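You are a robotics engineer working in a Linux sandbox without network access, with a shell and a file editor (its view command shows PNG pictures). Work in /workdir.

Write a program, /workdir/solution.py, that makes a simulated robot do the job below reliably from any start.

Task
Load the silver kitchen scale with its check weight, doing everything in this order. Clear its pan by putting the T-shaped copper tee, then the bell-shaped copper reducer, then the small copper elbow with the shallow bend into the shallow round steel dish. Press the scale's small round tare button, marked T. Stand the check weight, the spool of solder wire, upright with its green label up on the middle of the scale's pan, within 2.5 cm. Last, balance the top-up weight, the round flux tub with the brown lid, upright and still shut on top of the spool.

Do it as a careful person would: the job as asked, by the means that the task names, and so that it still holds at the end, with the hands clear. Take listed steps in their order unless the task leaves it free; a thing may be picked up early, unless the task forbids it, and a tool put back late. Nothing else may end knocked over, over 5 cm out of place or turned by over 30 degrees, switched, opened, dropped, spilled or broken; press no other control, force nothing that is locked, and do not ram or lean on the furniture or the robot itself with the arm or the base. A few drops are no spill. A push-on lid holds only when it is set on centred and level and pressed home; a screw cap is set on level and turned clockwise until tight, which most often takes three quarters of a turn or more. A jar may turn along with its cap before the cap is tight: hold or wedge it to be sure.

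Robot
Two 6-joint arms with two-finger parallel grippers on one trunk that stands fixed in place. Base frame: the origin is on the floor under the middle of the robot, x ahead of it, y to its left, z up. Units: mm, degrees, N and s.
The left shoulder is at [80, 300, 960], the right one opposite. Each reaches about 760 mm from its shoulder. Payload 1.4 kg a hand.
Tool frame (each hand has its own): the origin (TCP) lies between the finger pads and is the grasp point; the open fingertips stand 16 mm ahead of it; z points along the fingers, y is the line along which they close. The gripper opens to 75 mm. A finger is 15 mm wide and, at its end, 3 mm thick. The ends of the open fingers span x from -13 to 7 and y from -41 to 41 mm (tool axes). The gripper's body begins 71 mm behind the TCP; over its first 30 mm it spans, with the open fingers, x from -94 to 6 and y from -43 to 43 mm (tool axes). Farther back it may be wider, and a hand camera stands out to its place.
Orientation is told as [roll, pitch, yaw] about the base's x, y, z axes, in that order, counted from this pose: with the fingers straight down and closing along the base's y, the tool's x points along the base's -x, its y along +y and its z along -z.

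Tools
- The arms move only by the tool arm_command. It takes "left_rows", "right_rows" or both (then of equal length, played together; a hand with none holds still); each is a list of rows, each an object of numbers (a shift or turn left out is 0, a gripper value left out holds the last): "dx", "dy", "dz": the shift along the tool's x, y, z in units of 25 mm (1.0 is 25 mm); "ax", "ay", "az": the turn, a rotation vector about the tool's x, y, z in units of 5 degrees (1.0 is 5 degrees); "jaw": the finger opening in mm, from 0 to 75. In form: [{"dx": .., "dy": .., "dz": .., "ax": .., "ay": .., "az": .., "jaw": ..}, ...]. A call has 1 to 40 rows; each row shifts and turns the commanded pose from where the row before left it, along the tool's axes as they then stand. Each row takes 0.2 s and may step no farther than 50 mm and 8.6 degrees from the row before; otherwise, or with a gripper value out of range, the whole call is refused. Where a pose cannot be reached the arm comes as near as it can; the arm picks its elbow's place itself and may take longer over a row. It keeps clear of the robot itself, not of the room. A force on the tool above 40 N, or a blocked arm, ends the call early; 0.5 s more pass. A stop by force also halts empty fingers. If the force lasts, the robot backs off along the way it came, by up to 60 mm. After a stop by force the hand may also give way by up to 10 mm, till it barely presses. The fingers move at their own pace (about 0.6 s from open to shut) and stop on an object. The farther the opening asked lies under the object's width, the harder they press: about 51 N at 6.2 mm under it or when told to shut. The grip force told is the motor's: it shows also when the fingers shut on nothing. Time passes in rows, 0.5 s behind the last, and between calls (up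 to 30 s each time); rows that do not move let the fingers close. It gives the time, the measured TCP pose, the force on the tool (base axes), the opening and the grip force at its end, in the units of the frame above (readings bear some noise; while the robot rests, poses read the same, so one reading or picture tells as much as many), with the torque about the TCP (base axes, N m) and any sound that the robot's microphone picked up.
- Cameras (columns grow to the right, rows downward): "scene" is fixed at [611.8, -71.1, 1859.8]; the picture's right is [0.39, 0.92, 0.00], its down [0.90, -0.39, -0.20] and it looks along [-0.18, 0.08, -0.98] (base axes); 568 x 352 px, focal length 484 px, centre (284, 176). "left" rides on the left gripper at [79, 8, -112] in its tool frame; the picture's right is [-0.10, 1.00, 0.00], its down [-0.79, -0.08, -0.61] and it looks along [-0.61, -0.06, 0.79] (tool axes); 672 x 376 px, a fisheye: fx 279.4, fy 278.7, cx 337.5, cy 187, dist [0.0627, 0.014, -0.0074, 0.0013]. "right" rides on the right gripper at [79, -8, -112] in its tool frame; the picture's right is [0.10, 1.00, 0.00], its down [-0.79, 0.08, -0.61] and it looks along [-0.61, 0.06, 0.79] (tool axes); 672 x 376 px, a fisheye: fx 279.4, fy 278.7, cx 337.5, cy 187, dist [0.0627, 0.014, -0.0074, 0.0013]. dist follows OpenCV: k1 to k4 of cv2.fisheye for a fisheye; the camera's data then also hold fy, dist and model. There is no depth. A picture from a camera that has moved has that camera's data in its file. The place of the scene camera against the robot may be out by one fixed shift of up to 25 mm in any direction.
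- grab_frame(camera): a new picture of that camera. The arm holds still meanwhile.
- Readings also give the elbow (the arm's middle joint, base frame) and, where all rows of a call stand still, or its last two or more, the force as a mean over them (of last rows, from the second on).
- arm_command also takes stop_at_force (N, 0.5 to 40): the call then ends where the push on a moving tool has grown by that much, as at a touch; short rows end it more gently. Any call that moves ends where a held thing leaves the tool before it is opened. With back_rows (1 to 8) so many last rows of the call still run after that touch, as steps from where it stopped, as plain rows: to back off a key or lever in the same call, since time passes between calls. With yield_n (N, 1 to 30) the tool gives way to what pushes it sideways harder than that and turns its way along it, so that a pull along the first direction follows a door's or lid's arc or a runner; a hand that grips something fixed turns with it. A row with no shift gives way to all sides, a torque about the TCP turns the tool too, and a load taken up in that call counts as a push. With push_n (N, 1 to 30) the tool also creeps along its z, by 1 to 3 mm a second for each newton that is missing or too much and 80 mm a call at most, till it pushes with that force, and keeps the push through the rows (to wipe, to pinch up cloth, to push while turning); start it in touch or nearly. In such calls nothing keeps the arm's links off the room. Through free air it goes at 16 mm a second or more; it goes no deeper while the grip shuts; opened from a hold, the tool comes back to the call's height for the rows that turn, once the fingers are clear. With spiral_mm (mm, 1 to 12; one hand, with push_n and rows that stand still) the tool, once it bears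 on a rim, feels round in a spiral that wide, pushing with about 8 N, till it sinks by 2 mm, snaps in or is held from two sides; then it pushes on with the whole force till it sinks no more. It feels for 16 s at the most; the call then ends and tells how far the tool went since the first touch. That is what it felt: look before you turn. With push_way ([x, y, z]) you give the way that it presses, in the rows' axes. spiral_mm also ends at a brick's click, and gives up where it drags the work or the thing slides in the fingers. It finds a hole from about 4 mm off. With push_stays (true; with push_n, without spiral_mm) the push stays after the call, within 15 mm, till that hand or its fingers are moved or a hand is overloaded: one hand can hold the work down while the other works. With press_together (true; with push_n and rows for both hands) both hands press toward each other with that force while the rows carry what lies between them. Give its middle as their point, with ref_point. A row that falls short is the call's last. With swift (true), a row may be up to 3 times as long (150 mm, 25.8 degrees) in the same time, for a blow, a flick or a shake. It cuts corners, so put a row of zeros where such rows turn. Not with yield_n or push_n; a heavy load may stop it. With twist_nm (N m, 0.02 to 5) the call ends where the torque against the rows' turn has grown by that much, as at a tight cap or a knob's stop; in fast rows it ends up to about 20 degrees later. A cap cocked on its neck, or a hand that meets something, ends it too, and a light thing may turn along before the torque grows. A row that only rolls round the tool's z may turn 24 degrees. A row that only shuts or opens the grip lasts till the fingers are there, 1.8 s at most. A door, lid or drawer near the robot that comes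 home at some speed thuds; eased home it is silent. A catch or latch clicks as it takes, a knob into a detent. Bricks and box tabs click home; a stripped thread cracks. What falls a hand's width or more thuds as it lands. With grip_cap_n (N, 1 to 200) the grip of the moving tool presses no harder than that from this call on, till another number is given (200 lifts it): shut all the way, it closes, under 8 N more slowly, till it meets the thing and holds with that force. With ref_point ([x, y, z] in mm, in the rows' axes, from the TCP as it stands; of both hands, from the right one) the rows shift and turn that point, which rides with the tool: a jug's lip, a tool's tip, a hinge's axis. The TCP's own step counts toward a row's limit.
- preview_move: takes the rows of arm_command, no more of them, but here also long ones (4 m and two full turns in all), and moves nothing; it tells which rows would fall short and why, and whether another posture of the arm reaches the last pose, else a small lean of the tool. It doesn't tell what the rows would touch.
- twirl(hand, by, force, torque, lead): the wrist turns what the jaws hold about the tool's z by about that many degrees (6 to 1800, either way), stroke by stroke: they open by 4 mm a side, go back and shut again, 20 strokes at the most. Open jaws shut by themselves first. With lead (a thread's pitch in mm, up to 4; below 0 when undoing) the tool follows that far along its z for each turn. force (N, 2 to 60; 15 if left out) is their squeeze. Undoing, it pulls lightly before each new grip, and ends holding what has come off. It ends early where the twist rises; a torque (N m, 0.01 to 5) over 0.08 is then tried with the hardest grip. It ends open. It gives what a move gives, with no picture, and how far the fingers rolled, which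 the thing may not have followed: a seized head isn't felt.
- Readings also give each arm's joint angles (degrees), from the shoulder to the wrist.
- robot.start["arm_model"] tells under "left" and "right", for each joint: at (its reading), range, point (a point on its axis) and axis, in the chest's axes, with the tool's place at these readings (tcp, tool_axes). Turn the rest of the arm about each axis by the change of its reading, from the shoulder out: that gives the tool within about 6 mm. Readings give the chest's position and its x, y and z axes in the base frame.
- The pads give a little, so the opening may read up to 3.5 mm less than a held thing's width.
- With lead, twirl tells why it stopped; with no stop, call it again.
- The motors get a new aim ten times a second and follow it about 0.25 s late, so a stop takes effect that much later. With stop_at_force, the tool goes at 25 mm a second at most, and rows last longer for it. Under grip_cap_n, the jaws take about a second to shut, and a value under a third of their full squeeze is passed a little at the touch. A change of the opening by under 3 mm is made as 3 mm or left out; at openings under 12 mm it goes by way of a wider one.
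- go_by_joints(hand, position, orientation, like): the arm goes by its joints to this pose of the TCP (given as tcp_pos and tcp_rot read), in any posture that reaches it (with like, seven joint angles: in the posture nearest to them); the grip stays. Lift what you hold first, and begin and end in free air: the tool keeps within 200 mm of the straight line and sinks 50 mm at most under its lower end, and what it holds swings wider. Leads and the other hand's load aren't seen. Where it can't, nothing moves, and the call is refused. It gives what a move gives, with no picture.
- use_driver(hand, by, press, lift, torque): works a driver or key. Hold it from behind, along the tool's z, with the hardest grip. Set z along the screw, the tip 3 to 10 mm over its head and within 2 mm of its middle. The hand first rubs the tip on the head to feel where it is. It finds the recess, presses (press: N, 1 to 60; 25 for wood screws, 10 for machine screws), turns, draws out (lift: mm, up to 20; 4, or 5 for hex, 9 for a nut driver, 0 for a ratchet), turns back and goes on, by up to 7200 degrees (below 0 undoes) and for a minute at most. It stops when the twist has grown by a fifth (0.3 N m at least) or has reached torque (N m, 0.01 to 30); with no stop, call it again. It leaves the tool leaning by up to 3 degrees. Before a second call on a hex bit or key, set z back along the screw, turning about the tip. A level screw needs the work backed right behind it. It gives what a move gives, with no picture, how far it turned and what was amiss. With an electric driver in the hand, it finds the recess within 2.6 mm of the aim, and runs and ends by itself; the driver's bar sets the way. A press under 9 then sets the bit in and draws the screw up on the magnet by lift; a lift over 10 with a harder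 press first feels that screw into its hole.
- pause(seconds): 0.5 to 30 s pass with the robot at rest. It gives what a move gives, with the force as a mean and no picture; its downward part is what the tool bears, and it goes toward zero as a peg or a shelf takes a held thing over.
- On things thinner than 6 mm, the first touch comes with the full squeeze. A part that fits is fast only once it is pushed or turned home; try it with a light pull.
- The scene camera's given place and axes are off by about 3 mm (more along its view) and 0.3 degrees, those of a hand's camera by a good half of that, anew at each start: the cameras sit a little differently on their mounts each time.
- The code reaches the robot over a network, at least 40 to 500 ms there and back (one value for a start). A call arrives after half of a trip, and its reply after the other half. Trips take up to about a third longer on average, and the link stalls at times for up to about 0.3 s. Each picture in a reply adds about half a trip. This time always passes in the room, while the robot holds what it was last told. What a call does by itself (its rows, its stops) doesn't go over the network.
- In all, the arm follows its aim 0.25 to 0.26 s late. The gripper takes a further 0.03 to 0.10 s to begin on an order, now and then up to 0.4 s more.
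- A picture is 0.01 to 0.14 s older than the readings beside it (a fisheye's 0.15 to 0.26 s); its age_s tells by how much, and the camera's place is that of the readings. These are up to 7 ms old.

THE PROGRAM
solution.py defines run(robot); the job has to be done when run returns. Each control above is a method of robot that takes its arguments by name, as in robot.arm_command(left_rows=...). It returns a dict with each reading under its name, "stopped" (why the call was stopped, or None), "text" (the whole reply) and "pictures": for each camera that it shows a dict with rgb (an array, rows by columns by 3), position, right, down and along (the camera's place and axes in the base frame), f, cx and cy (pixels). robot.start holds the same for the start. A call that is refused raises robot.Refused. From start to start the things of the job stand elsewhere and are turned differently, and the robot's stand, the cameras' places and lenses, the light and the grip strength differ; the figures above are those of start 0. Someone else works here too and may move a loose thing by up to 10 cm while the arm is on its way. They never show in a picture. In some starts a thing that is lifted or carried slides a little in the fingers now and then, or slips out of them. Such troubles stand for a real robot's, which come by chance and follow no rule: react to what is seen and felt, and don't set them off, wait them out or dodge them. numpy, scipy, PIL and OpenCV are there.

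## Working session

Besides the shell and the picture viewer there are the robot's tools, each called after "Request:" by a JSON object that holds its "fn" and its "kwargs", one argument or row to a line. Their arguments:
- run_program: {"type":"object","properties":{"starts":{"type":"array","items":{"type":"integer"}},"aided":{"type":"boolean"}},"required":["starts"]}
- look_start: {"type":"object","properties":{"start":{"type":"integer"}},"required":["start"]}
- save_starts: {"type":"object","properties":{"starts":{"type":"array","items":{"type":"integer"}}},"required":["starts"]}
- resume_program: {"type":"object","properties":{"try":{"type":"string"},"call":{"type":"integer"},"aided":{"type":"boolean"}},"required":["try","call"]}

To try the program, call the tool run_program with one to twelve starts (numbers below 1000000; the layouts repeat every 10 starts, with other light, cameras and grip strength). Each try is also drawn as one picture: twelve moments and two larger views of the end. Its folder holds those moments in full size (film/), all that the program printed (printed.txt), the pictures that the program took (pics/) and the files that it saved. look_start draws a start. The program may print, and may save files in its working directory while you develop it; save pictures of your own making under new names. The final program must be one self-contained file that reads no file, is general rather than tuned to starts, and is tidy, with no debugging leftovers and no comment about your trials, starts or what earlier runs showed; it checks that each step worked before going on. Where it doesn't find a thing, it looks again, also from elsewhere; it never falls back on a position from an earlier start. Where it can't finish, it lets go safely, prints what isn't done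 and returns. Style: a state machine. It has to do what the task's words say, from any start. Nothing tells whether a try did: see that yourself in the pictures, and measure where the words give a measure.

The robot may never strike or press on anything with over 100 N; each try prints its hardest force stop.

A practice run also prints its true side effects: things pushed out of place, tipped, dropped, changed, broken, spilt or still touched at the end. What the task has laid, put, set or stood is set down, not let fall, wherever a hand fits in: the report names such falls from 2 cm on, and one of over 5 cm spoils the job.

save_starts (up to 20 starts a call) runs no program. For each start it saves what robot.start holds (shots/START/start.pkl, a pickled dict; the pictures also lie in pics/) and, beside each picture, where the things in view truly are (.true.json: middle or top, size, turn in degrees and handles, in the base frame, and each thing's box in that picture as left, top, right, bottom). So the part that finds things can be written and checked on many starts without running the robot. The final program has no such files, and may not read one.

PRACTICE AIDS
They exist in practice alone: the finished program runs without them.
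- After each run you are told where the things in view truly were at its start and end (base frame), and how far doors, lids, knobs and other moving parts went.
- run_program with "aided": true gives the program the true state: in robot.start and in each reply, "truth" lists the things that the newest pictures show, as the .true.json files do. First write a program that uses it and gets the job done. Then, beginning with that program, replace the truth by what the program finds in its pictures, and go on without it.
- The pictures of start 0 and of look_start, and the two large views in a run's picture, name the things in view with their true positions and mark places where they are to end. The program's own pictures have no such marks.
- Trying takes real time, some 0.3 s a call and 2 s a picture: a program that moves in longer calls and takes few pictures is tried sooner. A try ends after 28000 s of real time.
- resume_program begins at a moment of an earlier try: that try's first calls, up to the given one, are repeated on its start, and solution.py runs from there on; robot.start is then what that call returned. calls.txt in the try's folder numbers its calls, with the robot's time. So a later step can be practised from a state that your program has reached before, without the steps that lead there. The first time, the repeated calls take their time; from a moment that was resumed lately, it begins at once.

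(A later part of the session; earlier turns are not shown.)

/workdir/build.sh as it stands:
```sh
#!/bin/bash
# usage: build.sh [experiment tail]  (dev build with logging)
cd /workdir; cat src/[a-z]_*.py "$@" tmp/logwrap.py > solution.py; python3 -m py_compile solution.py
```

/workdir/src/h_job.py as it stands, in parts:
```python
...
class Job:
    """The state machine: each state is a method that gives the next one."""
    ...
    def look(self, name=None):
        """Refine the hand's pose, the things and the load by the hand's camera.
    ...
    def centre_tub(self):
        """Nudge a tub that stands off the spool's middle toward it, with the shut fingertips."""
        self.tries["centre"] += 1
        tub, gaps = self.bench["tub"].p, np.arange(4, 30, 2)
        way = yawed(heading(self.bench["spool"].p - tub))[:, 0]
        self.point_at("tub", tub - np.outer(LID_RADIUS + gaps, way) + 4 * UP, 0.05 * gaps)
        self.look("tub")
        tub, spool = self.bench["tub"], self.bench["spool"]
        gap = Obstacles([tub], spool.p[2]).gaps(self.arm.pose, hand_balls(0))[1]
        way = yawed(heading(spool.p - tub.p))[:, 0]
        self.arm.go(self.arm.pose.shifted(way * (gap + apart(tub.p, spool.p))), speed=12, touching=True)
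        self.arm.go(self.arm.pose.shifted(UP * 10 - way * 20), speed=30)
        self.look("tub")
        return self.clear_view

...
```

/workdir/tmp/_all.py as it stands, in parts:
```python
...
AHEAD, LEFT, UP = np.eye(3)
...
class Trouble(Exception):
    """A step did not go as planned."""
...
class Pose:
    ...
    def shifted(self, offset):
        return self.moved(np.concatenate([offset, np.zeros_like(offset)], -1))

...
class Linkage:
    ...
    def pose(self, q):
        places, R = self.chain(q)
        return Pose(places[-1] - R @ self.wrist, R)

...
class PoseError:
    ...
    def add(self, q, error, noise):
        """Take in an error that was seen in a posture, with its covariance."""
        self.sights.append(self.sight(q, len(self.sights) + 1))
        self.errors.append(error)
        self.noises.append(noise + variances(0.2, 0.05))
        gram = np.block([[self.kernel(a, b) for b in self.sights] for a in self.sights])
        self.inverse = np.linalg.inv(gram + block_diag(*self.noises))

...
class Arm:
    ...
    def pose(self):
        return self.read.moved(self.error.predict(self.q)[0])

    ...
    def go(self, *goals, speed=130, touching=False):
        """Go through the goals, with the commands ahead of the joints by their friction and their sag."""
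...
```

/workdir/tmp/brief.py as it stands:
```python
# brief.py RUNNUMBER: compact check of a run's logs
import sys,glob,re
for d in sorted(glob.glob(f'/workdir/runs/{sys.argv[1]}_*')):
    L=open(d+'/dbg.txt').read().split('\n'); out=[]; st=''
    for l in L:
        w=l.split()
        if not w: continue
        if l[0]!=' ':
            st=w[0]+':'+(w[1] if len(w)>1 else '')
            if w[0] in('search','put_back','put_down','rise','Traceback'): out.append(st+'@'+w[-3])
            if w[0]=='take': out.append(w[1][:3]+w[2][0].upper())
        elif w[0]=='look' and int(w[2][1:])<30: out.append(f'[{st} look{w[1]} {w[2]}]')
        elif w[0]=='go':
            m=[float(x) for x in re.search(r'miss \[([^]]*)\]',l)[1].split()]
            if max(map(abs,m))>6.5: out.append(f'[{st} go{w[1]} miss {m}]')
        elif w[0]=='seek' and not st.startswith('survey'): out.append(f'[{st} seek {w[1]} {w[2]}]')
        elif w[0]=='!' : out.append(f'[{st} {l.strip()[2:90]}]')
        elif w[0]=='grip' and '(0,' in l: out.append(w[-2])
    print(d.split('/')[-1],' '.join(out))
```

Request:
{"fn": "run_program", "kwargs": {
  "starts": [440,446,447,443,442]
}}

```text
start 440: the program ran to its end; ended at 352 s after 135 calls; force stops 0; side effects: none; picture: runs/038_start440/film.png
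truly, at the start (base frame, mm): copper tee middle [608.0, 67.0, 919.0], turned 90.0 degrees; steel parts dish middle [646.0, 214.0, 911.0], turned 170.0 degrees; copper reducer coupling middle [619.0, -33.0, 942.0], turned -18.0 degrees; shallow copper elbow middle [545.0, 75.0, 917.0], turned 90.0 degrees; kitchen scale tare button middle [474.0, -35.0, 909.0], slid to -0.0 (shut 0.0, open 2.0); solder wire spool middle [556.0, -214.0, 911.0], turned 90.0 degrees; kitchen scale pan top [578.0, 20.0, 908.0], turned -90.0 degrees; flux tub middle [460.0, 210.0, 908.0], turned 90.0 degrees; flux tub lid middle [460.0, 210.0, 924.0], turned 90.0 degrees; eighth bend of the thin copper strip middle [420.0, 541.0, 890.0], turned to -0.0 degrees (shut 0.0, open 70.0); seventh bend of the thin copper strip middle [457.0, 542.0, 890.0], turned to -0.0 degrees (shut 0.0, open 70.0); sixth bend of the thin copper strip middle [493.0, 542.0, 890.0], turned to -0.0 degrees (shut 0.0, open 70.0); fifth bend of the thin copper strip middle [529.0, 543.0, 890.0], turned to -0.0 degrees (shut 0.0, open 70.0); thin copper strip middle [565.0, 543.0, 890.0], turned 90.0 degrees; fourth bend of the thin copper strip middle [601.0, 544.0, 890.0], turned to -0.0 degrees (shut 0.0, open 70.0); kitchen scale middle [560.0, 20.0, 899.0], turned -90.0 degrees
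truly, at the end (base frame, mm): copper tee middle [669.0, 238.0, 915.0], turned 90.0 degrees; steel parts dish middle [646.0, 214.0, 911.0], turned 170.0 degrees; copper reducer coupling middle [648.0, 185.0, 938.0], turned -14.0 degrees; shallow copper elbow middle [624.0, 221.0, 913.0], turned 53.0 degrees; kitchen scale tare button middle [474.0, -35.0, 909.0], slid to -0.0 (shut 0.0, open 2.0); solder wire spool middle [561.0, 14.0, 929.0], turned 115.0 degrees; kitchen scale pan top [578.0, 20.0, 908.0], turned -90.0 degrees; flux tub middle [590.0, 28.0, 968.0], turned 77.0 degrees; fifth bend of the thin copper strip middle [529.0, 543.0, 890.0], turned to -0.0 degrees (shut 0.0, open 70.0); thin copper strip middle [565.0, 543.0, 890.0], turned 90.0 degrees; fourth bend of the thin copper strip middle [601.0, 544.0, 890.0], turned to -0.0 degrees (shut 0.0, open 70.0); third bend of the thin copper strip middle [637.0, 544.0, 890.0], turned to -0.0 degrees (shut 0.0, open 70.0); first bend of the large copper sheet middle [628.0, 600.0, 890.0], turned to -0.0 degrees (shut 0.0, open 45.0); second bend of the thin copper strip middle [673.0, 545.0, 890.0], turned to -0.0 degrees (shut 0.0, open 70.0); second bend of the large copper sheet middle [628.0, 657.0, 890.0], turned to -0.0 degrees (shut 0.0, open 45.0)
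truly, parts that move: kitchen scale tare button slides from 0 (shut) to 2 (open) mm: -0 at the start, -0 to 2 on the way, -0 at the end; eighth bend of the thin copper strip turns from 0 (shut) to 70 (open) degrees: -0 at the start, -0 to -0 on the way, -0 at the end; seventh bend of the thin copper strip turns from 0 (shut) to 70 (open) degrees: -0 at the start, -0 to -0 on the way, -0 at the end; sixth bend of the thin copper strip turns from 0 (shut) to 70 (open) degrees: -0 at the start, -0 to -0 on the way, -0 at the end; fifth bend of the thin copper strip turns from 0 (shut) to 70 (open) degrees: -0 at the start, -0 to -0 on the way, -0 at the end; fourth bend of the thin copper strip turns from 0 (shut) to 70 (open) degrees: -0 at the start, -0 to -0 on the way, -0 at the end; third bend of the thin copper strip turns from 0 (shut) to 70 (open) degrees: -0 at the start, -0 to -0 on the way, -0 at the end; second bend of the thin copper strip turns from 0 (shut) to 70 (open) degrees: -0 at the start, -0 to -0 on the way, -0 at the end
Found the elbow in a new pose.
The job is done.

start 446: the program ran to its end; ended at 347 s after 127 calls; force stops 0; side effects: none; picture: runs/038_start446/film.png
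truly, at the start (base frame, mm): copper tee middle [608.0, 17.0, 919.0], turned 90.0 degrees; steel parts dish middle [664.0, 170.0, 911.0], turned -123.0 degrees; copper reducer coupling middle [509.0, -55.0, 942.0], turned 103.0 degrees; shallow copper elbow middle [545.0, 25.0, 917.0], turned 90.0 degrees; kitchen scale tare button middle [474.0, -85.0, 909.0], slid to -0.0 (shut 0.0, open 2.0); solder wire spool middle [461.0, -267.0, 911.0], turned 90.0 degrees; kitchen scale pan top [578.0, -30.0, 908.0], turned -90.0 degrees; flux tub middle [460.0, 160.0, 908.0], turned 90.0 degrees; flux tub lid middle [460.0, 160.0, 924.0], turned 90.0 degrees; eighth bend of the thin copper strip middle [420.0, 491.0, 890.0], turned to -0.0 degrees (shut 0.0, open 70.0); seventh bend of the thin copper strip middle [457.0, 492.0, 890.0], turned to -0.0 degrees (shut 0.0, open 70.0); sixth bend of the thin copper strip middle [493.0, 492.0, 890.0], turned to -0.0 degrees (shut 0.0, open 70.0); fifth bend of the thin copper strip middle [529.0, 493.0, 890.0], turned to -0.0 degrees (shut 0.0, open 70.0); thin copper strip middle [565.0, 493.0, 890.0], turned 90.0 degrees; fourth bend of the thin copper strip middle [601.0, 494.0, 890.0], turned to -0.0 degrees (shut 0.0, open 70.0); kitchen scale middle [560.0, -30.0, 899.0], turned -90.0 degrees
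truly, at the end (base frame, mm): copper tee middle [687.0, 193.0, 915.0], turned 104.0 degrees; steel parts dish middle [664.0, 170.0, 911.0], turned -123.0 degrees; copper reducer coupling middle [644.0, 157.0, 938.0], turned 159.0 degrees; shallow copper elbow middle [657.0, 202.0, 913.0], turned 63.0 degrees; kitchen scale tare button middle [474.0, -85.0, 909.0], slid to -0.0 (shut 0.0, open 2.0); solder wire spool middle [563.0, -35.0, 929.0], turned 113.0 degrees; kitchen scale pan top [578.0, -30.0, 908.0], turned -90.0 degrees; flux tub middle [593.0, -19.0, 968.0], turned 78.0 degrees
truly, parts that move: kitchen scale tare button slides from 0 (shut) to 2 (open) mm: -0 at the start, -0 to 2 on the way, -0 at the end; eighth bend of the thin copper strip turns from 0 (shut) to 70 (open) degrees: -0 at the start, -0 to -0 on the way, -0 at the end; seventh bend of the thin copper strip turns from 0 (shut) to 70 (open) degrees: -0 at the start, -0 to -0 on the way, -0 at the end; sixth bend of the thin copper strip turns from 0 (shut) to 70 (open) degrees: -0 at the start, -0 to -0 on the way, -0 at the end; fifth bend of the thin copper strip turns from 0 (shut) to 70 (open) degrees: -0 at the start, -0 to -0 on the way, -0 at the end; fourth bend of the thin copper strip turns from 0 (shut) to 70 (open) degrees: -0 at the start, -0 to -0 on the way, -0 at the end; third bend of the thin copper strip turns from 0 (shut) to 70 (open) degrees: -0 at the start, -0 to -0 on the way, -0 at the end; second bend of the thin copper strip turns from 0 (shut) to 70 (open) degrees: -0 at the start, -0 to -0 on the way, -0 at the end
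The job is done.

start 447: the program ran to its end; ended at 304 s after 137 calls; force stops 0; side effects: none; picture: runs/038_start447/film.png
truly, at the start (base frame, mm): copper tee middle [508.0, 17.0, 919.0], turned 90.0 degrees; steel parts dish middle [588.0, 169.0, 911.0], turned -18.0 degrees; copper reducer coupling middle [441.0, -59.0, 942.0], turned 24.0 degrees; shallow copper elbow middle [445.0, 25.0, 917.0], turned 90.0 degrees; kitchen scale tare button middle [374.0, -85.0, 909.0], slid to -0.0 (shut 0.0, open 2.0); solder wire spool middle [461.0, -259.0, 911.0], turned 90.0 degrees; kitchen scale pan top [478.0, -30.0, 908.0], turned -90.0 degrees; flux tub middle [360.0, 160.0, 908.0], turned 90.0 degrees; eighth bend of the thin copper strip middle [320.0, 491.0, 890.0], turned to -0.0 degrees (shut 0.0, open 70.0); seventh bend of the thin copper strip middle [357.0, 492.0, 890.0], turned to -0.0 degrees (shut 0.0, open 70.0); sixth bend of the thin copper strip middle [393.0, 492.0, 890.0], turned to -0.0 degrees (shut 0.0, open 70.0); fifth bend of the thin copper strip middle [429.0, 493.0, 890.0], turned to -0.0 degrees (shut 0.0, open 70.0); thin copper strip middle [465.0, 493.0, 890.0], turned 90.0 degrees; tape measure middle [610.0, -230.0, 923.0], turned 120.0 degrees; fourth bend of the thin copper strip middle [501.0, 494.0, 890.0], turned to -0.0 degrees (shut 0.0, open 70.0); first bend of the large copper sheet middle [528.0, 550.0, 890.0], turned to -0.0 degrees (shut 0.0, open 45.0)
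truly, at the end (base frame, mm): copper tee middle [610.0, 189.0, 916.0], turned 80.0 degrees; steel parts dish middle [588.0, 169.0, 911.0], turned -18.0 degrees; copper reducer coupling middle [581.0, 143.0, 938.0], turned 43.0 degrees; shallow copper elbow middle [563.0, 180.0, 913.0], turned 56.0 degrees; kitchen scale tare button middle [374.0, -85.0, 909.0], slid to -0.0 (shut 0.0, open 2.0); solder wire spool middle [465.0, -37.0, 929.0], turned 118.0 degrees; kitchen scale pan top [478.0, -30.0, 908.0], turned -90.0 degrees; flux tub middle [492.0, -22.0, 968.0], turned 76.0 degrees; eighth bend of the thin copper strip middle [320.0, 491.0, 890.0], turned to -0.0 degrees (shut 0.0, open 70.0); seventh bend of the thin copper strip middle [357.0, 492.0, 890.0], turned to -0.0 degrees (shut 0.0, open 70.0); sixth bend of the thin copper strip middle [393.0, 492.0, 890.0], turned to -0.0 degrees (shut 0.0, open 70.0); fifth bend of the thin copper strip middle [429.0, 493.0, 890.0], turned to -0.0 degrees (shut 0.0, open 70.0); first bend of the large copper sheet middle [528.0, 550.0, 890.0], turned to -0.0 degrees (shut 0.0, open 45.0); second bend of the large copper sheet middle [528.0, 607.0, 890.0], turned to -0.0 degrees (shut 0.0, open 45.0); tape measure middle [610.0, -230.0, 923.0], turned 120.0 degrees
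truly, parts that move: kitchen scale tare button slides from 0 (shut) to 2 (open) mm: -0 at the start, -0 to 2 on the way, -0 at the end; eighth bend of the thin copper strip turns from 0 (shut) to 70 (open) degrees: -0 at the start, -0 to -0 on the way, -0 at the end; seventh bend of the thin copper strip turns from 0 (shut) to 70 (open) degrees: -0 at the start, -0 to -0 on the way, -0 at the end; sixth bend of the thin copper strip turns from 0 (shut) to 70 (open) degrees: -0 at the start, -0 to -0 on the way, -0 at the end; fifth bend of the thin copper strip turns from 0 (shut) to 70 (open) degrees: -0 at the start, -0 to -0 on the way, -0 at the end; fourth bend of the thin copper strip turns from 0 (shut) to 70 (open) degrees: -0 at the start, -0 to -0 on the way, -0 at the end; first bend of the large copper sheet turns from 0 (shut) to 45 (open) degrees: -0 at the start, -0 to -0 on the way, -0 at the end; first bend of the thin copper strip turns from 0 (shut) to 70 (open) degrees: -0 at the start, -0 to -0 on the way, -0 at the end
The job is done.

start 443: the program ran to its end; ended at 362 s after 153 calls; force stops 0; side effects: none; picture: runs/038_start443/film.png
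truly, at the start (base frame, mm): copper tee middle [558.0, 117.0, 919.0], turned 90.0 degrees; steel parts dish middle [654.0, 261.0, 911.0], turned -108.0 degrees; copper reducer coupling middle [493.0, 49.0, 942.0], turned 173.0 degrees; shallow copper elbow middle [495.0, 125.0, 917.0], turned 90.0 degrees; kitchen scale tare button middle [424.0, 15.0, 909.0], slid to -0.0 (shut 0.0, open 2.0); solder wire spool middle [447.0, -133.0, 911.0], turned 90.0 degrees; kitchen scale pan top [528.0, 70.0, 908.0], turned -90.0 degrees; flux tub middle [410.0, 260.0, 908.0], turned 90.0 degrees; flux tub lid middle [410.0, 260.0, 924.0], turned 90.0 degrees; kitchen scale middle [510.0, 70.0, 899.0], turned -90.0 degrees; tape measure middle [660.0, -130.0, 923.0], turned 120.0 degrees; eighth bend of the thin copper strip middle [370.0, 591.0, 890.0], turned to -0.0 degrees (shut 0.0, open 70.0); seventh bend of the thin copper strip middle [407.0, 592.0, 890.0], turned to -0.0 degrees (shut 0.0, open 70.0); sixth bend of the thin copper strip middle [443.0, 592.0, 890.0], turned to -0.0 degrees (shut 0.0, open 70.0); fifth bend of the thin copper strip middle [479.0, 593.0, 890.0], turned to -0.0 degrees (shut 0.0, open 70.0); thin copper strip middle [515.0, 593.0, 890.0], turned 90.0 degrees
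truly, at the end (base frame, mm): copper tee middle [665.0, 292.0, 915.0], turned 100.0 degrees; steel parts dish middle [654.0, 261.0, 911.0], turned -108.0 degrees; copper reducer coupling middle [658.0, 237.0, 938.0], turned -163.0 degrees; shallow copper elbow middle [626.0, 262.0, 913.0], turned 69.0 degrees; kitchen scale tare button middle [424.0, 15.0, 909.0], slid to -0.0 (shut 0.0, open 2.0); solder wire spool middle [507.0, 64.0, 929.0], turned 114.0 degrees; kitchen scale pan top [528.0, 70.0, 908.0], turned -90.0 degrees; flux tub middle [537.0, 78.0, 968.0], turned 67.0 degrees; flux tub lid middle [537.0, 78.0, 984.0], turned 67.0 degrees; kitchen scale middle [510.0, 70.0, 899.0], turned -90.0 degrees
truly, parts that move: kitchen scale tare button slides from 0 (shut) to 2 (open) mm: -0 at the start, -0 to 2 on the way, -0 at the end; eighth bend of the thin copper strip turns from 0 (shut) to 70 (open) degrees: -0 at the start, -0 to -0 on the way, -0 at the end; seventh bend of the thin copper strip turns from 0 (shut) to 70 (open) degrees: -0 at the start, -0 to -0 on the way, -0 at the end; sixth bend of the thin copper strip turns from 0 (shut) to 70 (open) degrees: -0 at the start, -0 to -0 on the way, -0 at the end; fifth bend of the thin copper strip turns from 0 (shut) to 70 (open) degrees: -0 at the start, -0 to -0 on the way, -0 at the end; fourth bend of the thin copper strip turns from 0 (shut) to 70 (open) degrees: -0 at the start, -0 to -0 on the way, -0 at the end; third bend of the thin copper strip turns from 0 (shut) to 70 (open) degrees: -0 at the start, -0 to -0 on the way, -0 at the end; first bend of the thin copper strip turns from 0 (shut) to 70 (open) degrees: -0 at the start, -0 to -0 on the way, -0 at the end
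Trouble in lift (elbow): stopped in row 6 (left hand): the held thing left the tool
Trouble in lift (spool): stopped in row 8 (right hand): the held thing left the tool
The job is done.

start 442: the program ran to its end; ended at 307 s after 129 calls; force stops 0; side effects: none; picture: runs/038_start442/film.png
truly, at the start (base frame, mm): copper tee middle [558.0, 67.0, 919.0], turned 90.0 degrees; steel parts dish middle [544.0, 206.0, 911.0], turned 174.0 degrees; copper reducer coupling middle [467.0, -2.0, 942.0], turned 96.0 degrees; shallow copper elbow middle [495.0, 75.0, 917.0], turned 90.0 degrees; kitchen scale tare button middle [424.0, -35.0, 909.0], slid to -0.0 (shut 0.0, open 2.0); solder wire spool middle [520.0, -207.0, 911.0], turned 90.0 degrees; kitchen scale pan top [528.0, 20.0, 908.0], turned -90.0 degrees; flux tub middle [410.0, 210.0, 908.0], turned 90.0 degrees; flux tub lid middle [410.0, 210.0, 924.0], turned 90.0 degrees; eighth bend of the thin copper strip middle [370.0, 541.0, 890.0], turned to -0.0 degrees (shut 0.0, open 70.0); seventh bend of the thin copper strip middle [407.0, 542.0, 890.0], turned to -0.0 degrees (shut 0.0, open 70.0); sixth bend of the thin copper strip middle [443.0, 542.0, 890.0], turned to -0.0 degrees (shut 0.0, open 70.0); fifth bend of the thin copper strip middle [479.0, 543.0, 890.0], turned to -0.0 degrees (shut 0.0, open 70.0); thin copper strip middle [515.0, 543.0, 890.0], turned 90.0 degrees; fourth bend of the thin copper strip middle [551.0, 544.0, 890.0], turned to -0.0 degrees (shut 0.0, open 70.0); kitchen scale middle [510.0, 20.0, 899.0], turned -90.0 degrees
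truly, at the end (base frame, mm): copper tee middle [570.0, 223.0, 915.0], turned 75.0 degrees; steel parts dish middle [544.0, 206.0, 911.0], turned 174.0 degrees; copper reducer coupling middle [532.0, 180.0, 938.0], turned 157.0 degrees; shallow copper elbow middle [523.0, 224.0, 913.0], turned 38.0 degrees; kitchen scale tare button middle [424.0, -35.0, 909.0], slid to -0.0 (shut 0.0, open 2.0); solder wire spool middle [513.0, 11.0, 929.0], turned 121.0 degrees; kitchen scale pan top [528.0, 20.0, 908.0], turned -90.0 degrees; flux tub middle [546.0, 24.0, 968.0], turned 72.0 degrees
truly, parts that move: kitchen scale tare button slides from 0 (shut) to 2 (open) mm: -0 at the start, -0 to 2 on the way, -0 at the end; eighth bend of the thin copper strip turns from 0 (shut) to 70 (open) degrees: -0 at the start, -0 to -0 on the way, -0 at the end; seventh bend of the thin copper strip turns from 0 (shut) to 70 (open) degrees: -0 at the start, -0 to -0 on the way, -0 at the end; sixth bend of the thin copper strip turns from 0 (shut) to 70 (open) degrees: -0 at the start, -0 to -0 on the way, -0 at the end; fifth bend of the thin copper strip turns from 0 (shut) to 70 (open) degrees: -0 at the start, -0 to -0 on the way, -0 at the end; fourth bend of the thin copper strip turns from 0 (shut) to 70 (open) degrees: -0 at the start, -0 to -0 on the way, -0 at the end; third bend of the thin copper strip turns from 0 (shut) to 70 (open) degrees: -0 at the start, -0 to -0 on the way, -0 at the end; second bend of the thin copper strip turns from 0 (shut) to 70 (open) degrees: -0 at the start, -0 to -0 on the way, -0 at the end
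The job is done.
```

```bash
cd /workdir && python3 tmp/brief.py 038; for s in 440 446 447; do awk '/^centre_tub/{f=1} /^survey/{f=0} f' runs/038_start$s/dbg.txt | cut -c1-170; done; grep -c centre_tub runs/038_*/dbg.txt
```

```text
038_start440 teeL 39.0 redL 44.8 [approach:elbow seek elbow 0.11] [approach:elbow seek elbow 0.47] elbL 17.0 [press:tare 77 ['heard: click']] spoR 56.0 tubL 73.6
038_start442 teeL 39.2 redL 44.8 elbL 18.5 [press:tare look67 s29] [press:tare look70 s28] [press:tare 71 ['heard: click']] spoR 55.9 tubL 73.6
038_start443 teeL 39.1 redL 44.3 elbL 18.9 [lift:elbow 51 ['stopped in row 6 (left hand): the held thing left the tool; the commanded pose is n] put_back:elbow@52 [approach:elbow seek elbow 0.00] [approach:elbow seek elbow 0.71] [approach:elbow seek elbow 0.00] [approach:elbow seek elbow 0.74] elbL 17.8 [press:tare 83 ['heard: click']] spoR 56.3 [lift:spool 98 ['stopped in row 8 (right hand): the held thing left the tool; the commanded pose is ] put_back:spool@99 spoL 55.4 tubL 72.9
038_start446 teeL 38.4 [set_down:tee look18 s29] redL 44.4 [set_down:reducer look37 s27] elbL 17.4 [press:tare 71 ['heard: click']] spoR 55.4 tubL 73.2
038_start447 teeL 38.4 redL 44.3 elbL 18.9 [press:tare 73 ['heard: click']] spoR 56.1 tubL 73.8
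centre_tub None None call 124 t 319.6
    go 125 to [ 535.4  -21.8 1028.5] miss [-1.2  0.7 -1.5] 0.3 ln45 w0.0 F [-2.3 -2.   0.6]
    look 126 s159 err [-0.7 -4.4 10.9] [-0.7 -2.4 -0.9] sca48/29 dis66/30 tee13/11 red52/42 elb77/31 spo82/29 tub64/70
    go 127 to [534.7 -20.9 992.5] miss [-0.5  0.8 -0.6] 0.3 ln45 w0.0 F [-5.1 -3.7 -2.8]
    look 128 s153 err [-1.  -4.2 11.2] [-0.7 -2.2 -0.9] sca43/57 dis71/21 tee12/8 red52/39 elb46/27 spo84/33 tub60/60
    go 129 to [535.3 -20.6 978.5] miss [0.6 0.2 0.5] 0.3 ln45 w0.0 F [-0.5 -0.5  1.5]
    look 130 s148 err [-1.5 -3.4 11.4] [-0.8 -2.1 -0.8] sca40/64 dis65/21 tee8/8 red62/37 elb48/25 spo78/34 tub60/53
    go 131 to [550.7  -9.3 979. ] miss [-1.5 -0.3 -0.1] 0.1 ln45 w0.0 F [-6.2 -3.6 -2. ]
    go 132 to [532.6 -20.8 988.9] miss [1.3 0.5 0.7] 0.4 ln46 w0.0 F [4.2 3.6 0.9]
    look 133 s134 err [-1.6 -3.1 10.3] [-0.8 -2.1 -0.7] sca43/59 dis63/23 tee1/8 red56/37 elb34/26 spo80/33 tub44/59d3
clear_view None right call 133 t 343.6
    go 134 to [ 276.4 -425.2 1049.8] miss [-0.1 -0.1  0.3] 0.3 ln15 w38.1 F [-2.4  1.2 -2.4]
centre_tub None None call 116 t 316.0
    go 117 to [ 609.4   47.1 1021.4] miss [-0.6  1.3 -5.2] 0.7 ln50 w0.0 F [-3.3  1.5 -0.2]
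    look 118 s138 err [20.3  8.4 -6.5] [0.8 1.8 0.2] sca36/10 dis69/37 tee11/15 red45/39 elb44/32 spo46/37 tub75/74d2
    go 119 to [611.   48.1 985.4] miss [1.5 0.4 2.4] 0.4 ln51 w0.0 F [ 5.6 -2.8  2. ]
    look 120 s145 err [20.2  7.4 -7.5] [ 0.9  1.9 -0.2] sca42/25 dis78/31 tee11/10 red41/42 elb46/54 spo48/42 tub67/70d2
    go 121 to [612.5  48.2 971.4] miss [ 0.5 -0.2  0.4] 0.2 ln51 w0.0 F [ 0.7 -0.5  2.7]
    look 122 s139 err [19.8  6.9 -7. ] [ 0.7  2.  -0.3] sca35/39 dis81/28 tee9/8 red51/39 elb49/50 spo48/42 tub65/59
    go 123 to [607.9  26.8 972.4] miss [2.5 2.8 1.4] 0.6 ln51 w0.0 F [-5.2  4.1 -1.6]
    go 124 to [615.   49.  983.8] miss [-0.4 -0.9  1.7] 0.3 ln51 w0.0 F [-2.3  0.8 -3.2]
    look 125 s128 err [20.5  7.3 -8. ] [ 0.8  1.9 -0.3] sca45/16 dis81/30 tee5/10 red42/42 elb42/53 spo42/34 tub60/78d8
clear_view None left call 125 t 338.1
    go 126 to [ 276.5  425.1 1050.1] miss [-0.  -1.  -0.3] 0.2 ln15 w38.0 F [-1.4 -1.4 -2.1]
centre_tub None None call 126 t 276.9
    go 127 to [ 424.6   -5.5 1032.8] miss [1.2 2.5 0.2] 0.3 ln33 w0.0 F [ 0.  -0.1  1.6]
    look 128 s111 err [ 6.2 11.8  9.4] [-1.7 -1.3  2.7] sca42/29 dis62/34 tee25/7 red44/11 elb62/36 spo66/25 tub46/70d2
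    go 129 to [425.9  -4.3 996.8] miss [ 1.3 -0.2  2. ] 0.4 ln33 w0.0 F [3.7 3.3 0.7]
    look 130 s93 err [ 6.1 12.4  9.6] [-1.6 -1.3  2.8] sca40/44 dis47/15 elb52/19 spo74/27 tub55/58
    go 131 to [427.3  -4.8 982.8] miss [-0.3  0.3 -0.3] 0.2 ln33 w0.0 F [-0.2  1.   1.1]
    look 132 s74 err [ 6.1 12.8  9.8] [-1.6 -1.2  2.8] sca33/49 dis21/11 elb5/7 spo76/31 tub50/50
    go 133 to [449.   -7.3 982.6] miss [-3.   1.1 -0.6] 0.5 ln33 w0.0 F [-5.2 -2.9 -2. ]
    go 134 to [426.2  -3.4 992.1] miss [ 0.3 -0.3 -1.6] 0.3 ln33 w0.0 F [3.9 3.2 1.6]
    look 135 s80 err [ 6.4 12.3  8.3] [-1.5 -1.3  2.9] sca36/49 dis53/11 elb41/10 spo72/30 tub42/58d7
clear_view None right call 135 t 296.6
    go 136 to [ 276.3 -424.9 1050.1] miss [-1.8  2.  -0.9] 0.2 ln15 w38.1 F [-2.8  1.2 -3.2]
runs/038_start440/dbg.txt:1
runs/038_start442/dbg.txt:1
runs/038_start443/dbg.txt:1
runs/038_start446/dbg.txt:1
runs/038_start447/dbg.txt:1
```

```bash
cd /workdir && python3 - <<'EOF'
p='src/h_job.py'
s=open(p).read()
s=s.replace('''        self.arm.go(self.arm.pose.shifted(UP * 10 - way * 20), speed=30)
        self.look("tub")
''','''        self.arm.go(self.arm.pose.shifted(UP * 10 - way * 20), speed=30)
''')
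open(p,'w').write(s)
EOF
cat > tmp/ex_back.py <<'EOF'


_hit = set(); _set_down = Job.set_down; _carry = Job.carry; _put_back = Job.put_back
def set_down(self):
    if self.step not in _hit and self.step in ("reducer", "spool", "tub"):
        _hit.add(self.step)
        raise Trouble("test")
    return _set_down(self)
def carry(self):
    if self.step not in _hit and self.step == "tee":
        _hit.add(self.step)
        raise Trouble("test")
    return _carry(self)
def put_back(self):
    if self.step == "tee":
        raise Trouble("test put_back")
    return _put_back(self)
Job.set_down = set_down; Job.carry = carry; Job.put_back = put_back
EOF
./build.sh tmp/ex_back.py
```

```text
(no output)
```

Request:
{"fn": "run_program", "kwargs": {
  "starts": [441,445,448]
}}

```text
start 441: the program ran to its end; ended at 557 s after 205 calls; force stops 0; side effects: none; picture: runs/039_start441/film.png
truly, at the start (base frame, mm): copper tee middle [558.0, 117.0, 919.0], turned 90.0 degrees; steel parts dish middle [589.0, 258.0, 911.0], turned 81.0 degrees; copper reducer coupling middle [472.0, 39.0, 942.0], turned 70.0 degrees; shallow copper elbow middle [495.0, 125.0, 917.0], turned 90.0 degrees; kitchen scale tare button middle [424.0, 15.0, 909.0], slid to -0.0 (shut 0.0, open 2.0); solder wire spool middle [490.0, -142.0, 911.0], turned 90.0 degrees; kitchen scale pan top [528.0, 70.0, 908.0], turned -90.0 degrees; flux tub middle [410.0, 260.0, 908.0], turned 90.0 degrees; flux tub lid middle [410.0, 260.0, 924.0], turned 90.0 degrees; kitchen scale middle [510.0, 70.0, 899.0], turned -90.0 degrees; tape measure middle [660.0, -130.0, 923.0], turned 120.0 degrees; eighth bend of the thin copper strip middle [370.0, 591.0, 890.0], turned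 to -0.0 degrees (shut 0.0, open 70.0); seventh bend of the thin copper strip middle [407.0, 592.0, 890.0], turned to -0.0 degrees (shut 0.0, open 70.0); sixth bend of the thin copper strip middle [443.0, 592.0, 890.0], turned to -0.0 degrees (shut 0.0, open 70.0); fifth bend of the thin copper strip middle [479.0, 593.0, 890.0], turned to -0.0 degrees (shut 0.0, open 70.0); thin copper strip middle [515.0, 593.0, 890.0], turned 90.0 degrees
truly, at the end (base frame, mm): copper tee middle [599.0, 279.0, 915.0], turned 80.0 degrees; steel parts dish middle [589.0, 258.0, 911.0], turned 81.0 degrees; copper reducer coupling middle [588.0, 230.0, 938.0], turned 51.0 degrees; shallow copper elbow middle [554.0, 256.0, 913.0], turned 78.0 degrees; kitchen scale tare button middle [424.0, 15.0, 909.0], slid to -0.0 (shut 0.0, open 2.0); solder wire spool middle [514.0, 61.0, 929.0], turned 124.0 degrees; kitchen scale pan top [528.0, 70.0, 908.0], turned -90.0 degrees; flux tub middle [542.0, 79.0, 968.0], turned 67.0 degrees
truly, parts that move: kitchen scale tare button slides from 0 (shut) to 2 (open) mm: -0 at the start, -0 to 2 on the way, -0 at the end; eighth bend of the thin copper strip turns from 0 (shut) to 70 (open) degrees: -0 at the start, -0 to -0 on the way, -0 at the end; seventh bend of the thin copper strip turns from 0 (shut) to 70 (open) degrees: -0 at the start, -0 to -0 on the way, -0 at the end; sixth bend of the thin copper strip turns from 0 (shut) to 70 (open) degrees: -0 at the start, -0 to -0 on the way, -0 at the end; fifth bend of the thin copper strip turns from 0 (shut) to 70 (open) degrees: -0 at the start, -0 to -0 on the way, -0 at the end; fourth bend of the thin copper strip turns from 0 (shut) to 70 (open) degrees: -0 at the start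, -0 to -0 on the way, -0 at the end; third bend of the thin copper strip turns from 0 (shut) to 70 (open) degrees: -0 at the start, -0 to -0 on the way, -0 at the end; first bend of the large copper sheet turns from 0 (shut) to 45 (open) degrees: -0 at the start, -0 to -0 on the way, -0 at the end
Trouble in carry (tee): test
Trouble in put_back (tee): test put_back
Trouble in set_down (reducer): test
Found the reducer in a new pose.
Trouble in set_down (spool): test
Trouble in set_down (tub): test
The job is done.

start 445: the program ran to its end; ended at 469 s after 197 calls; force stops 0; side effects: none; picture: runs/039_start445/film.png
truly, at the start (base frame, mm): copper tee middle [558.0, 67.0, 919.0], turned 90.0 degrees; steel parts dish middle [634.0, 220.0, 911.0], turned -103.0 degrees; copper reducer coupling middle [545.0, -4.0, 942.0], turned -142.0 degrees; shallow copper elbow middle [495.0, 75.0, 917.0], turned 90.0 degrees; kitchen scale tare button middle [424.0, -35.0, 909.0], slid to -0.0 (shut 0.0, open 2.0); solder wire spool middle [445.0, -201.0, 911.0], turned 90.0 degrees; kitchen scale pan top [528.0, 20.0, 908.0], turned -90.0 degrees; flux tub middle [410.0, 210.0, 908.0], turned 90.0 degrees; flux tub lid middle [410.0, 210.0, 924.0], turned 90.0 degrees; eighth bend of the thin copper strip middle [370.0, 541.0, 890.0], turned to -0.0 degrees (shut 0.0, open 70.0); seventh bend of the thin copper strip middle [407.0, 542.0, 890.0], turned to -0.0 degrees (shut 0.0, open 70.0); sixth bend of the thin copper strip middle [443.0, 542.0, 890.0], turned to -0.0 degrees (shut 0.0, open 70.0); fifth bend of the thin copper strip middle [479.0, 543.0, 890.0], turned to -0.0 degrees (shut 0.0, open 70.0); thin copper strip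 middle [515.0, 543.0, 890.0], turned 90.0 degrees; fourth bend of the thin copper strip middle [551.0, 544.0, 890.0], turned to -0.0 degrees (shut 0.0, open 70.0); kitchen scale middle [510.0, 20.0, 899.0], turned -90.0 degrees
truly, at the end (base frame, mm): copper tee middle [645.0, 242.0, 915.0], turned 85.0 degrees; steel parts dish middle [634.0, 220.0, 911.0], turned -103.0 degrees; copper reducer coupling middle [632.0, 189.0, 938.0], turned -114.0 degrees; shallow copper elbow middle [599.0, 214.0, 913.0], turned 62.0 degrees; kitchen scale tare button middle [424.0, -35.0, 909.0], slid to -0.0 (shut 0.0, open 2.0); solder wire spool middle [513.0, 12.0, 929.0], turned 119.0 degrees; kitchen scale pan top [528.0, 20.0, 908.0], turned -90.0 degrees; flux tub middle [543.0, 28.0, 968.0], turned 80.0 degrees; fourth bend of the thin copper strip middle [551.0, 544.0, 890.0], turned to -0.0 degrees (shut 0.0, open 70.0); third bend of the thin copper strip middle [587.0, 544.0, 890.0], turned to -0.0 degrees (shut 0.0, open 70.0); second bend of the thin copper strip middle [623.0, 545.0, 890.0], turned to -0.0 degrees (shut 0.0, open 70.0)
truly, parts that move: kitchen scale tare button slides from 0 (shut) to 2 (open) mm: -0 at the start, -0 to 2 on the way, -0 at the end; eighth bend of the thin copper strip turns from 0 (shut) to 70 (open) degrees: -0 at the start, -0 to -0 on the way, -0 at the end; seventh bend of the thin copper strip turns from 0 (shut) to 70 (open) degrees: -0 at the start, -0 to -0 on the way, -0 at the end; sixth bend of the thin copper strip turns from 0 (shut) to 70 (open) degrees: -0 at the start, -0 to -0 on the way, -0 at the end; fifth bend of the thin copper strip turns from 0 (shut) to 70 (open) degrees: -0 at the start, -0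 to -0 on the way, -0 at the end; fourth bend of the thin copper strip turns from 0 (shut) to 70 (open) degrees: -0 at the start, -0 to -0 on the way, -0 at the end; third bend of the thin copper strip turns from 0 (shut) to 70 (open) degrees: -0 at the start, -0 to -0 on the way, -0 at the end; first bend of the large copper sheet turns from 0 (shut) to 45 (open) degrees: -0 at the start, -0 to -0 on the way, -0 at the end
Trouble in carry (tee): test
Trouble in put_back (tee): test put_back
Trouble in set_down (reducer): test
Trouble in set_down (spool): test
Trouble in set_down (tub): test
The job is done.

start 448: the program ran to its end; ended at 451 s after 200 calls; force stops 0; side effects: none; picture: runs/039_start448/film.png
truly, at the start (base frame, mm): copper tee middle [558.0, 17.0, 919.0], turned 90.0 degrees; steel parts dish middle [655.0, 181.0, 911.0], turned 10.0 degrees; copper reducer coupling middle [477.0, -60.0, 942.0], turned 177.0 degrees; shallow copper elbow middle [495.0, 25.0, 917.0], turned 90.0 degrees; kitchen scale tare button middle [424.0, -85.0, 909.0], slid to -0.0 (shut 0.0, open 2.0); solder wire spool middle [506.0, -228.0, 911.0], turned 90.0 degrees; kitchen scale pan top [528.0, -30.0, 908.0], turned -90.0 degrees; flux tub middle [410.0, 160.0, 908.0], turned 90.0 degrees; flux tub lid middle [410.0, 160.0, 924.0], turned 90.0 degrees; eighth bend of the thin copper strip middle [370.0, 491.0, 890.0], turned to -0.0 degrees (shut 0.0, open 70.0); seventh bend of the thin copper strip middle [407.0, 492.0, 890.0], turned to -0.0 degrees (shut 0.0, open 70.0); sixth bend of the thin copper strip middle [443.0, 492.0, 890.0], turned to -0.0 degrees (shut 0.0, open 70.0); fifth bend of the thin copper strip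 middle [479.0, 493.0, 890.0], turned to -0.0 degrees (shut 0.0, open 70.0); thin copper strip middle [515.0, 493.0, 890.0], turned 90.0 degrees; fourth bend of the thin copper strip middle [551.0, 494.0, 890.0], turned to -0.0 degrees (shut 0.0, open 70.0); kitchen scale middle [510.0, -30.0, 899.0], turned -90.0 degrees
truly, at the end (base frame, mm): copper tee middle [673.0, 204.0, 915.0], turned 96.0 degrees; steel parts dish middle [655.0, 181.0, 911.0], turned 10.0 degrees; copper reducer coupling middle [656.0, 154.0, 938.0], turned -165.0 degrees; shallow copper elbow middle [624.0, 189.0, 913.0], turned 55.0 degrees; kitchen scale tare button middle [424.0, -85.0, 909.0], slid to -0.0 (shut 0.0, open 2.0); solder wire spool middle [513.0, -34.0, 929.0], turned 112.0 degrees; kitchen scale pan top [528.0, -30.0, 908.0], turned -90.0 degrees; flux tub middle [546.0, -24.0, 968.0], turned 76.0 degrees; eighth bend of the thin copper strip middle [370.0, 491.0, 890.0], turned to -0.0 degrees (shut 0.0, open 70.0); seventh bend of the thin copper strip middle [407.0, 492.0, 890.0], turned to -0.0 degrees (shut 0.0, open 70.0); sixth bend of the thin copper strip middle [443.0, 492.0, 890.0], turned to -0.0 degrees (shut 0.0, open 70.0); fifth bend of the thin copper strip middle [479.0, 493.0, 890.0], turned to -0.0 degrees (shut 0.0, open 70.0); thin copper strip middle [515.0, 493.0, 890.0], turned 90.0 degrees; fourth bend of the thin copper strip middle [551.0, 494.0, 890.0], turned to -0.0 degrees (shut 0.0, open 70.0); third bend of the thin copper strip middle [587.0, 494.0, 890.0], turned to -0.0 degrees (shut 0.0, open 70.0); first bend of the large copper sheet middle [578.0, 550.0, 890.0], turned to -0.0 degrees (shut 0.0, open 45.0)
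truly, parts that move: kitchen scale tare button slides from 0 (shut) to 2 (open) mm: -0 at the start, -0 to 2 on the way, -0 at the end; eighth bend of the thin copper strip turns from 0 (shut) to 70 (open) degrees: -0 at the start, -0 to -0 on the way, -0 at the end; seventh bend of the thin copper strip turns from 0 (shut) to 70 (open) degrees: -0 at the start, -0 to -0 on the way, -0 at the end; sixth bend of the thin copper strip turns from 0 (shut) to 70 (open) degrees: -0 at the start, -0 to -0 on the way, -0 at the end; fifth bend of the thin copper strip turns from 0 (shut) to 70 (open) degrees: -0 at the start, -0 to -0 on the way, -0 at the end; fourth bend of the thin copper strip turns from 0 (shut) to 70 (open) degrees: -0 at the start, -0 to -0 on the way, -0 at the end; third bend of the thin copper strip turns from 0 (shut) to 70 (open) degrees: -0 at the start, -0 to -0 on the way, -0 at the end; first bend of the thin copper strip turns from 0 (shut) to 70 (open) degrees: -0 at the start, -0 to -0 on the way, -0 at the end
Trouble in carry (tee): test
Trouble in put_back (tee): test put_back
Trouble in set_down (reducer): test
Trouble in set_down (spool): test
Trouble in set_down (tub): test
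The job is done.
```

```bash
cd /workdir && ./build.sh && cp solution.py versions/v040.py && rm -rf versions/src_040 && cp -r src versions/src_040; sed -n 1,45p src/a_geom.py; grep -n "#" src/[a-z]_*.py | cut -c1-170; cat src/[a-z]_*.py > /tmp/final.py; python3 -m pyflakes /tmp/final.py 2>&1 | head; awk 'length>120' /tmp/final.py | wc -l; wc -l /tmp/final.py
```

```text
"""Load the kitchen scale: clear its pan into the dish, tare it, and stack the spool and the tub on it.

The scene camera finds the things by fitting their outlines to its picture. The hands' cameras fit the same outlines
to tell where the soft arms truly are. A state machine (Job) does one step at a time and surveys the bench after each.
Units are mm, degrees and N; twists and joint angles are in radians.
"""
from collections import Counter, namedtuple

import cv2
import numpy as np
from scipy.linalg import block_diag
from scipy.spatial.transform import Rotation

AHEAD, LEFT, UP = np.eye(3)
TOOL_DOWN = np.diag([-1.0, 1.0, -1.0])


class Trouble(Exception):
    """A step did not go as planned."""


# Geometry

def vec(*values):
    return np.array(values, float)


def unit(v):
    return v / np.maximum(np.linalg.norm(v, axis=-1, keepdims=True), 1e-9)


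def turn(rotvec):
    """Rotation matrices for one or many rotation vectors."""
    rotvec = np.asarray(rotvec, float)
    angle = np.linalg.norm(rotvec, axis=-1)[..., None, None] / np.pi
    cross = np.cross(np.eye(3), rotvec[..., None, :])
    return np.eye(3) + np.sinc(angle) * cross + 0.5 * np.sinc(angle / 2) ** 2 * cross @ cross


def about(axis, radians):
    return turn(np.multiply.outer(radians, axis))


def turn_vector(R):
    return Rotation.from_matrix(R).as_rotvec()
src/a_geom.py:22:# Geometry
src/b_things.py:3:# The things of the job
src/b_things.py:5:# Kinds of edge: weights of the cues (warmth, greenness, brightness), inside minus outside.
src/b_things.py:114:# The spool's loose end of wire, and the spool's middle without and with it.
src/b_things.py:118:# The parts of each thing in its own frame, hindmost first: kind of edge and shapes.
src/b_things.py:138:# The ways in which a thing can lie at rest: its axes, the height of its origin, and the step of its possible yaws.
src/c_fit.py:3:# Fitting outlines to a picture
src/d_hand.py:3:# The hand and its camera
src/d_hand.py:5:# Sections of a finger from tip to root: z, how far it reaches along -x, and its thickness.
src/e_scene.py:3:# Finding the things on the bench
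src/f_arm.py:3:# The arms
src/g_plan.py:3:# Planning grasps, places and ways
src/g_plan.py:55:# A way to take a thing: the spot between the fingers and the heading of their closing line in the thing's frame
src/g_plan.py:56:# (None for a round thing), its width there, the point of the finger that comes to the spot, how far short of the
src/g_plan.py:57:# spot that stays, how far the fingertips reach below it, and a cost.
src/g_plan.py:116:# The places in the dish (away from the arm, to its left) that leave room for what follows, and what a mm off costs.
src/h_job.py:3:# The job
src/h_job.py:12:# How a thing is handled: the grip's cap and the weight (N), how high it is lifted and hovers over its place,
src/h_job.py:13:# and how far the fingers may be off when they shut: ahead, sideways and in height (mm).
src/h_job.py:24:# How far a thing may be off from where it is believed to be, as the slack of fit().
src/h_job.py:50:    # Seeing
src/h_job.py:135:    # Moving
src/h_job.py:215:    # States
python3.13: No module named pyflakes
0
1682 /tmp/final.py
```

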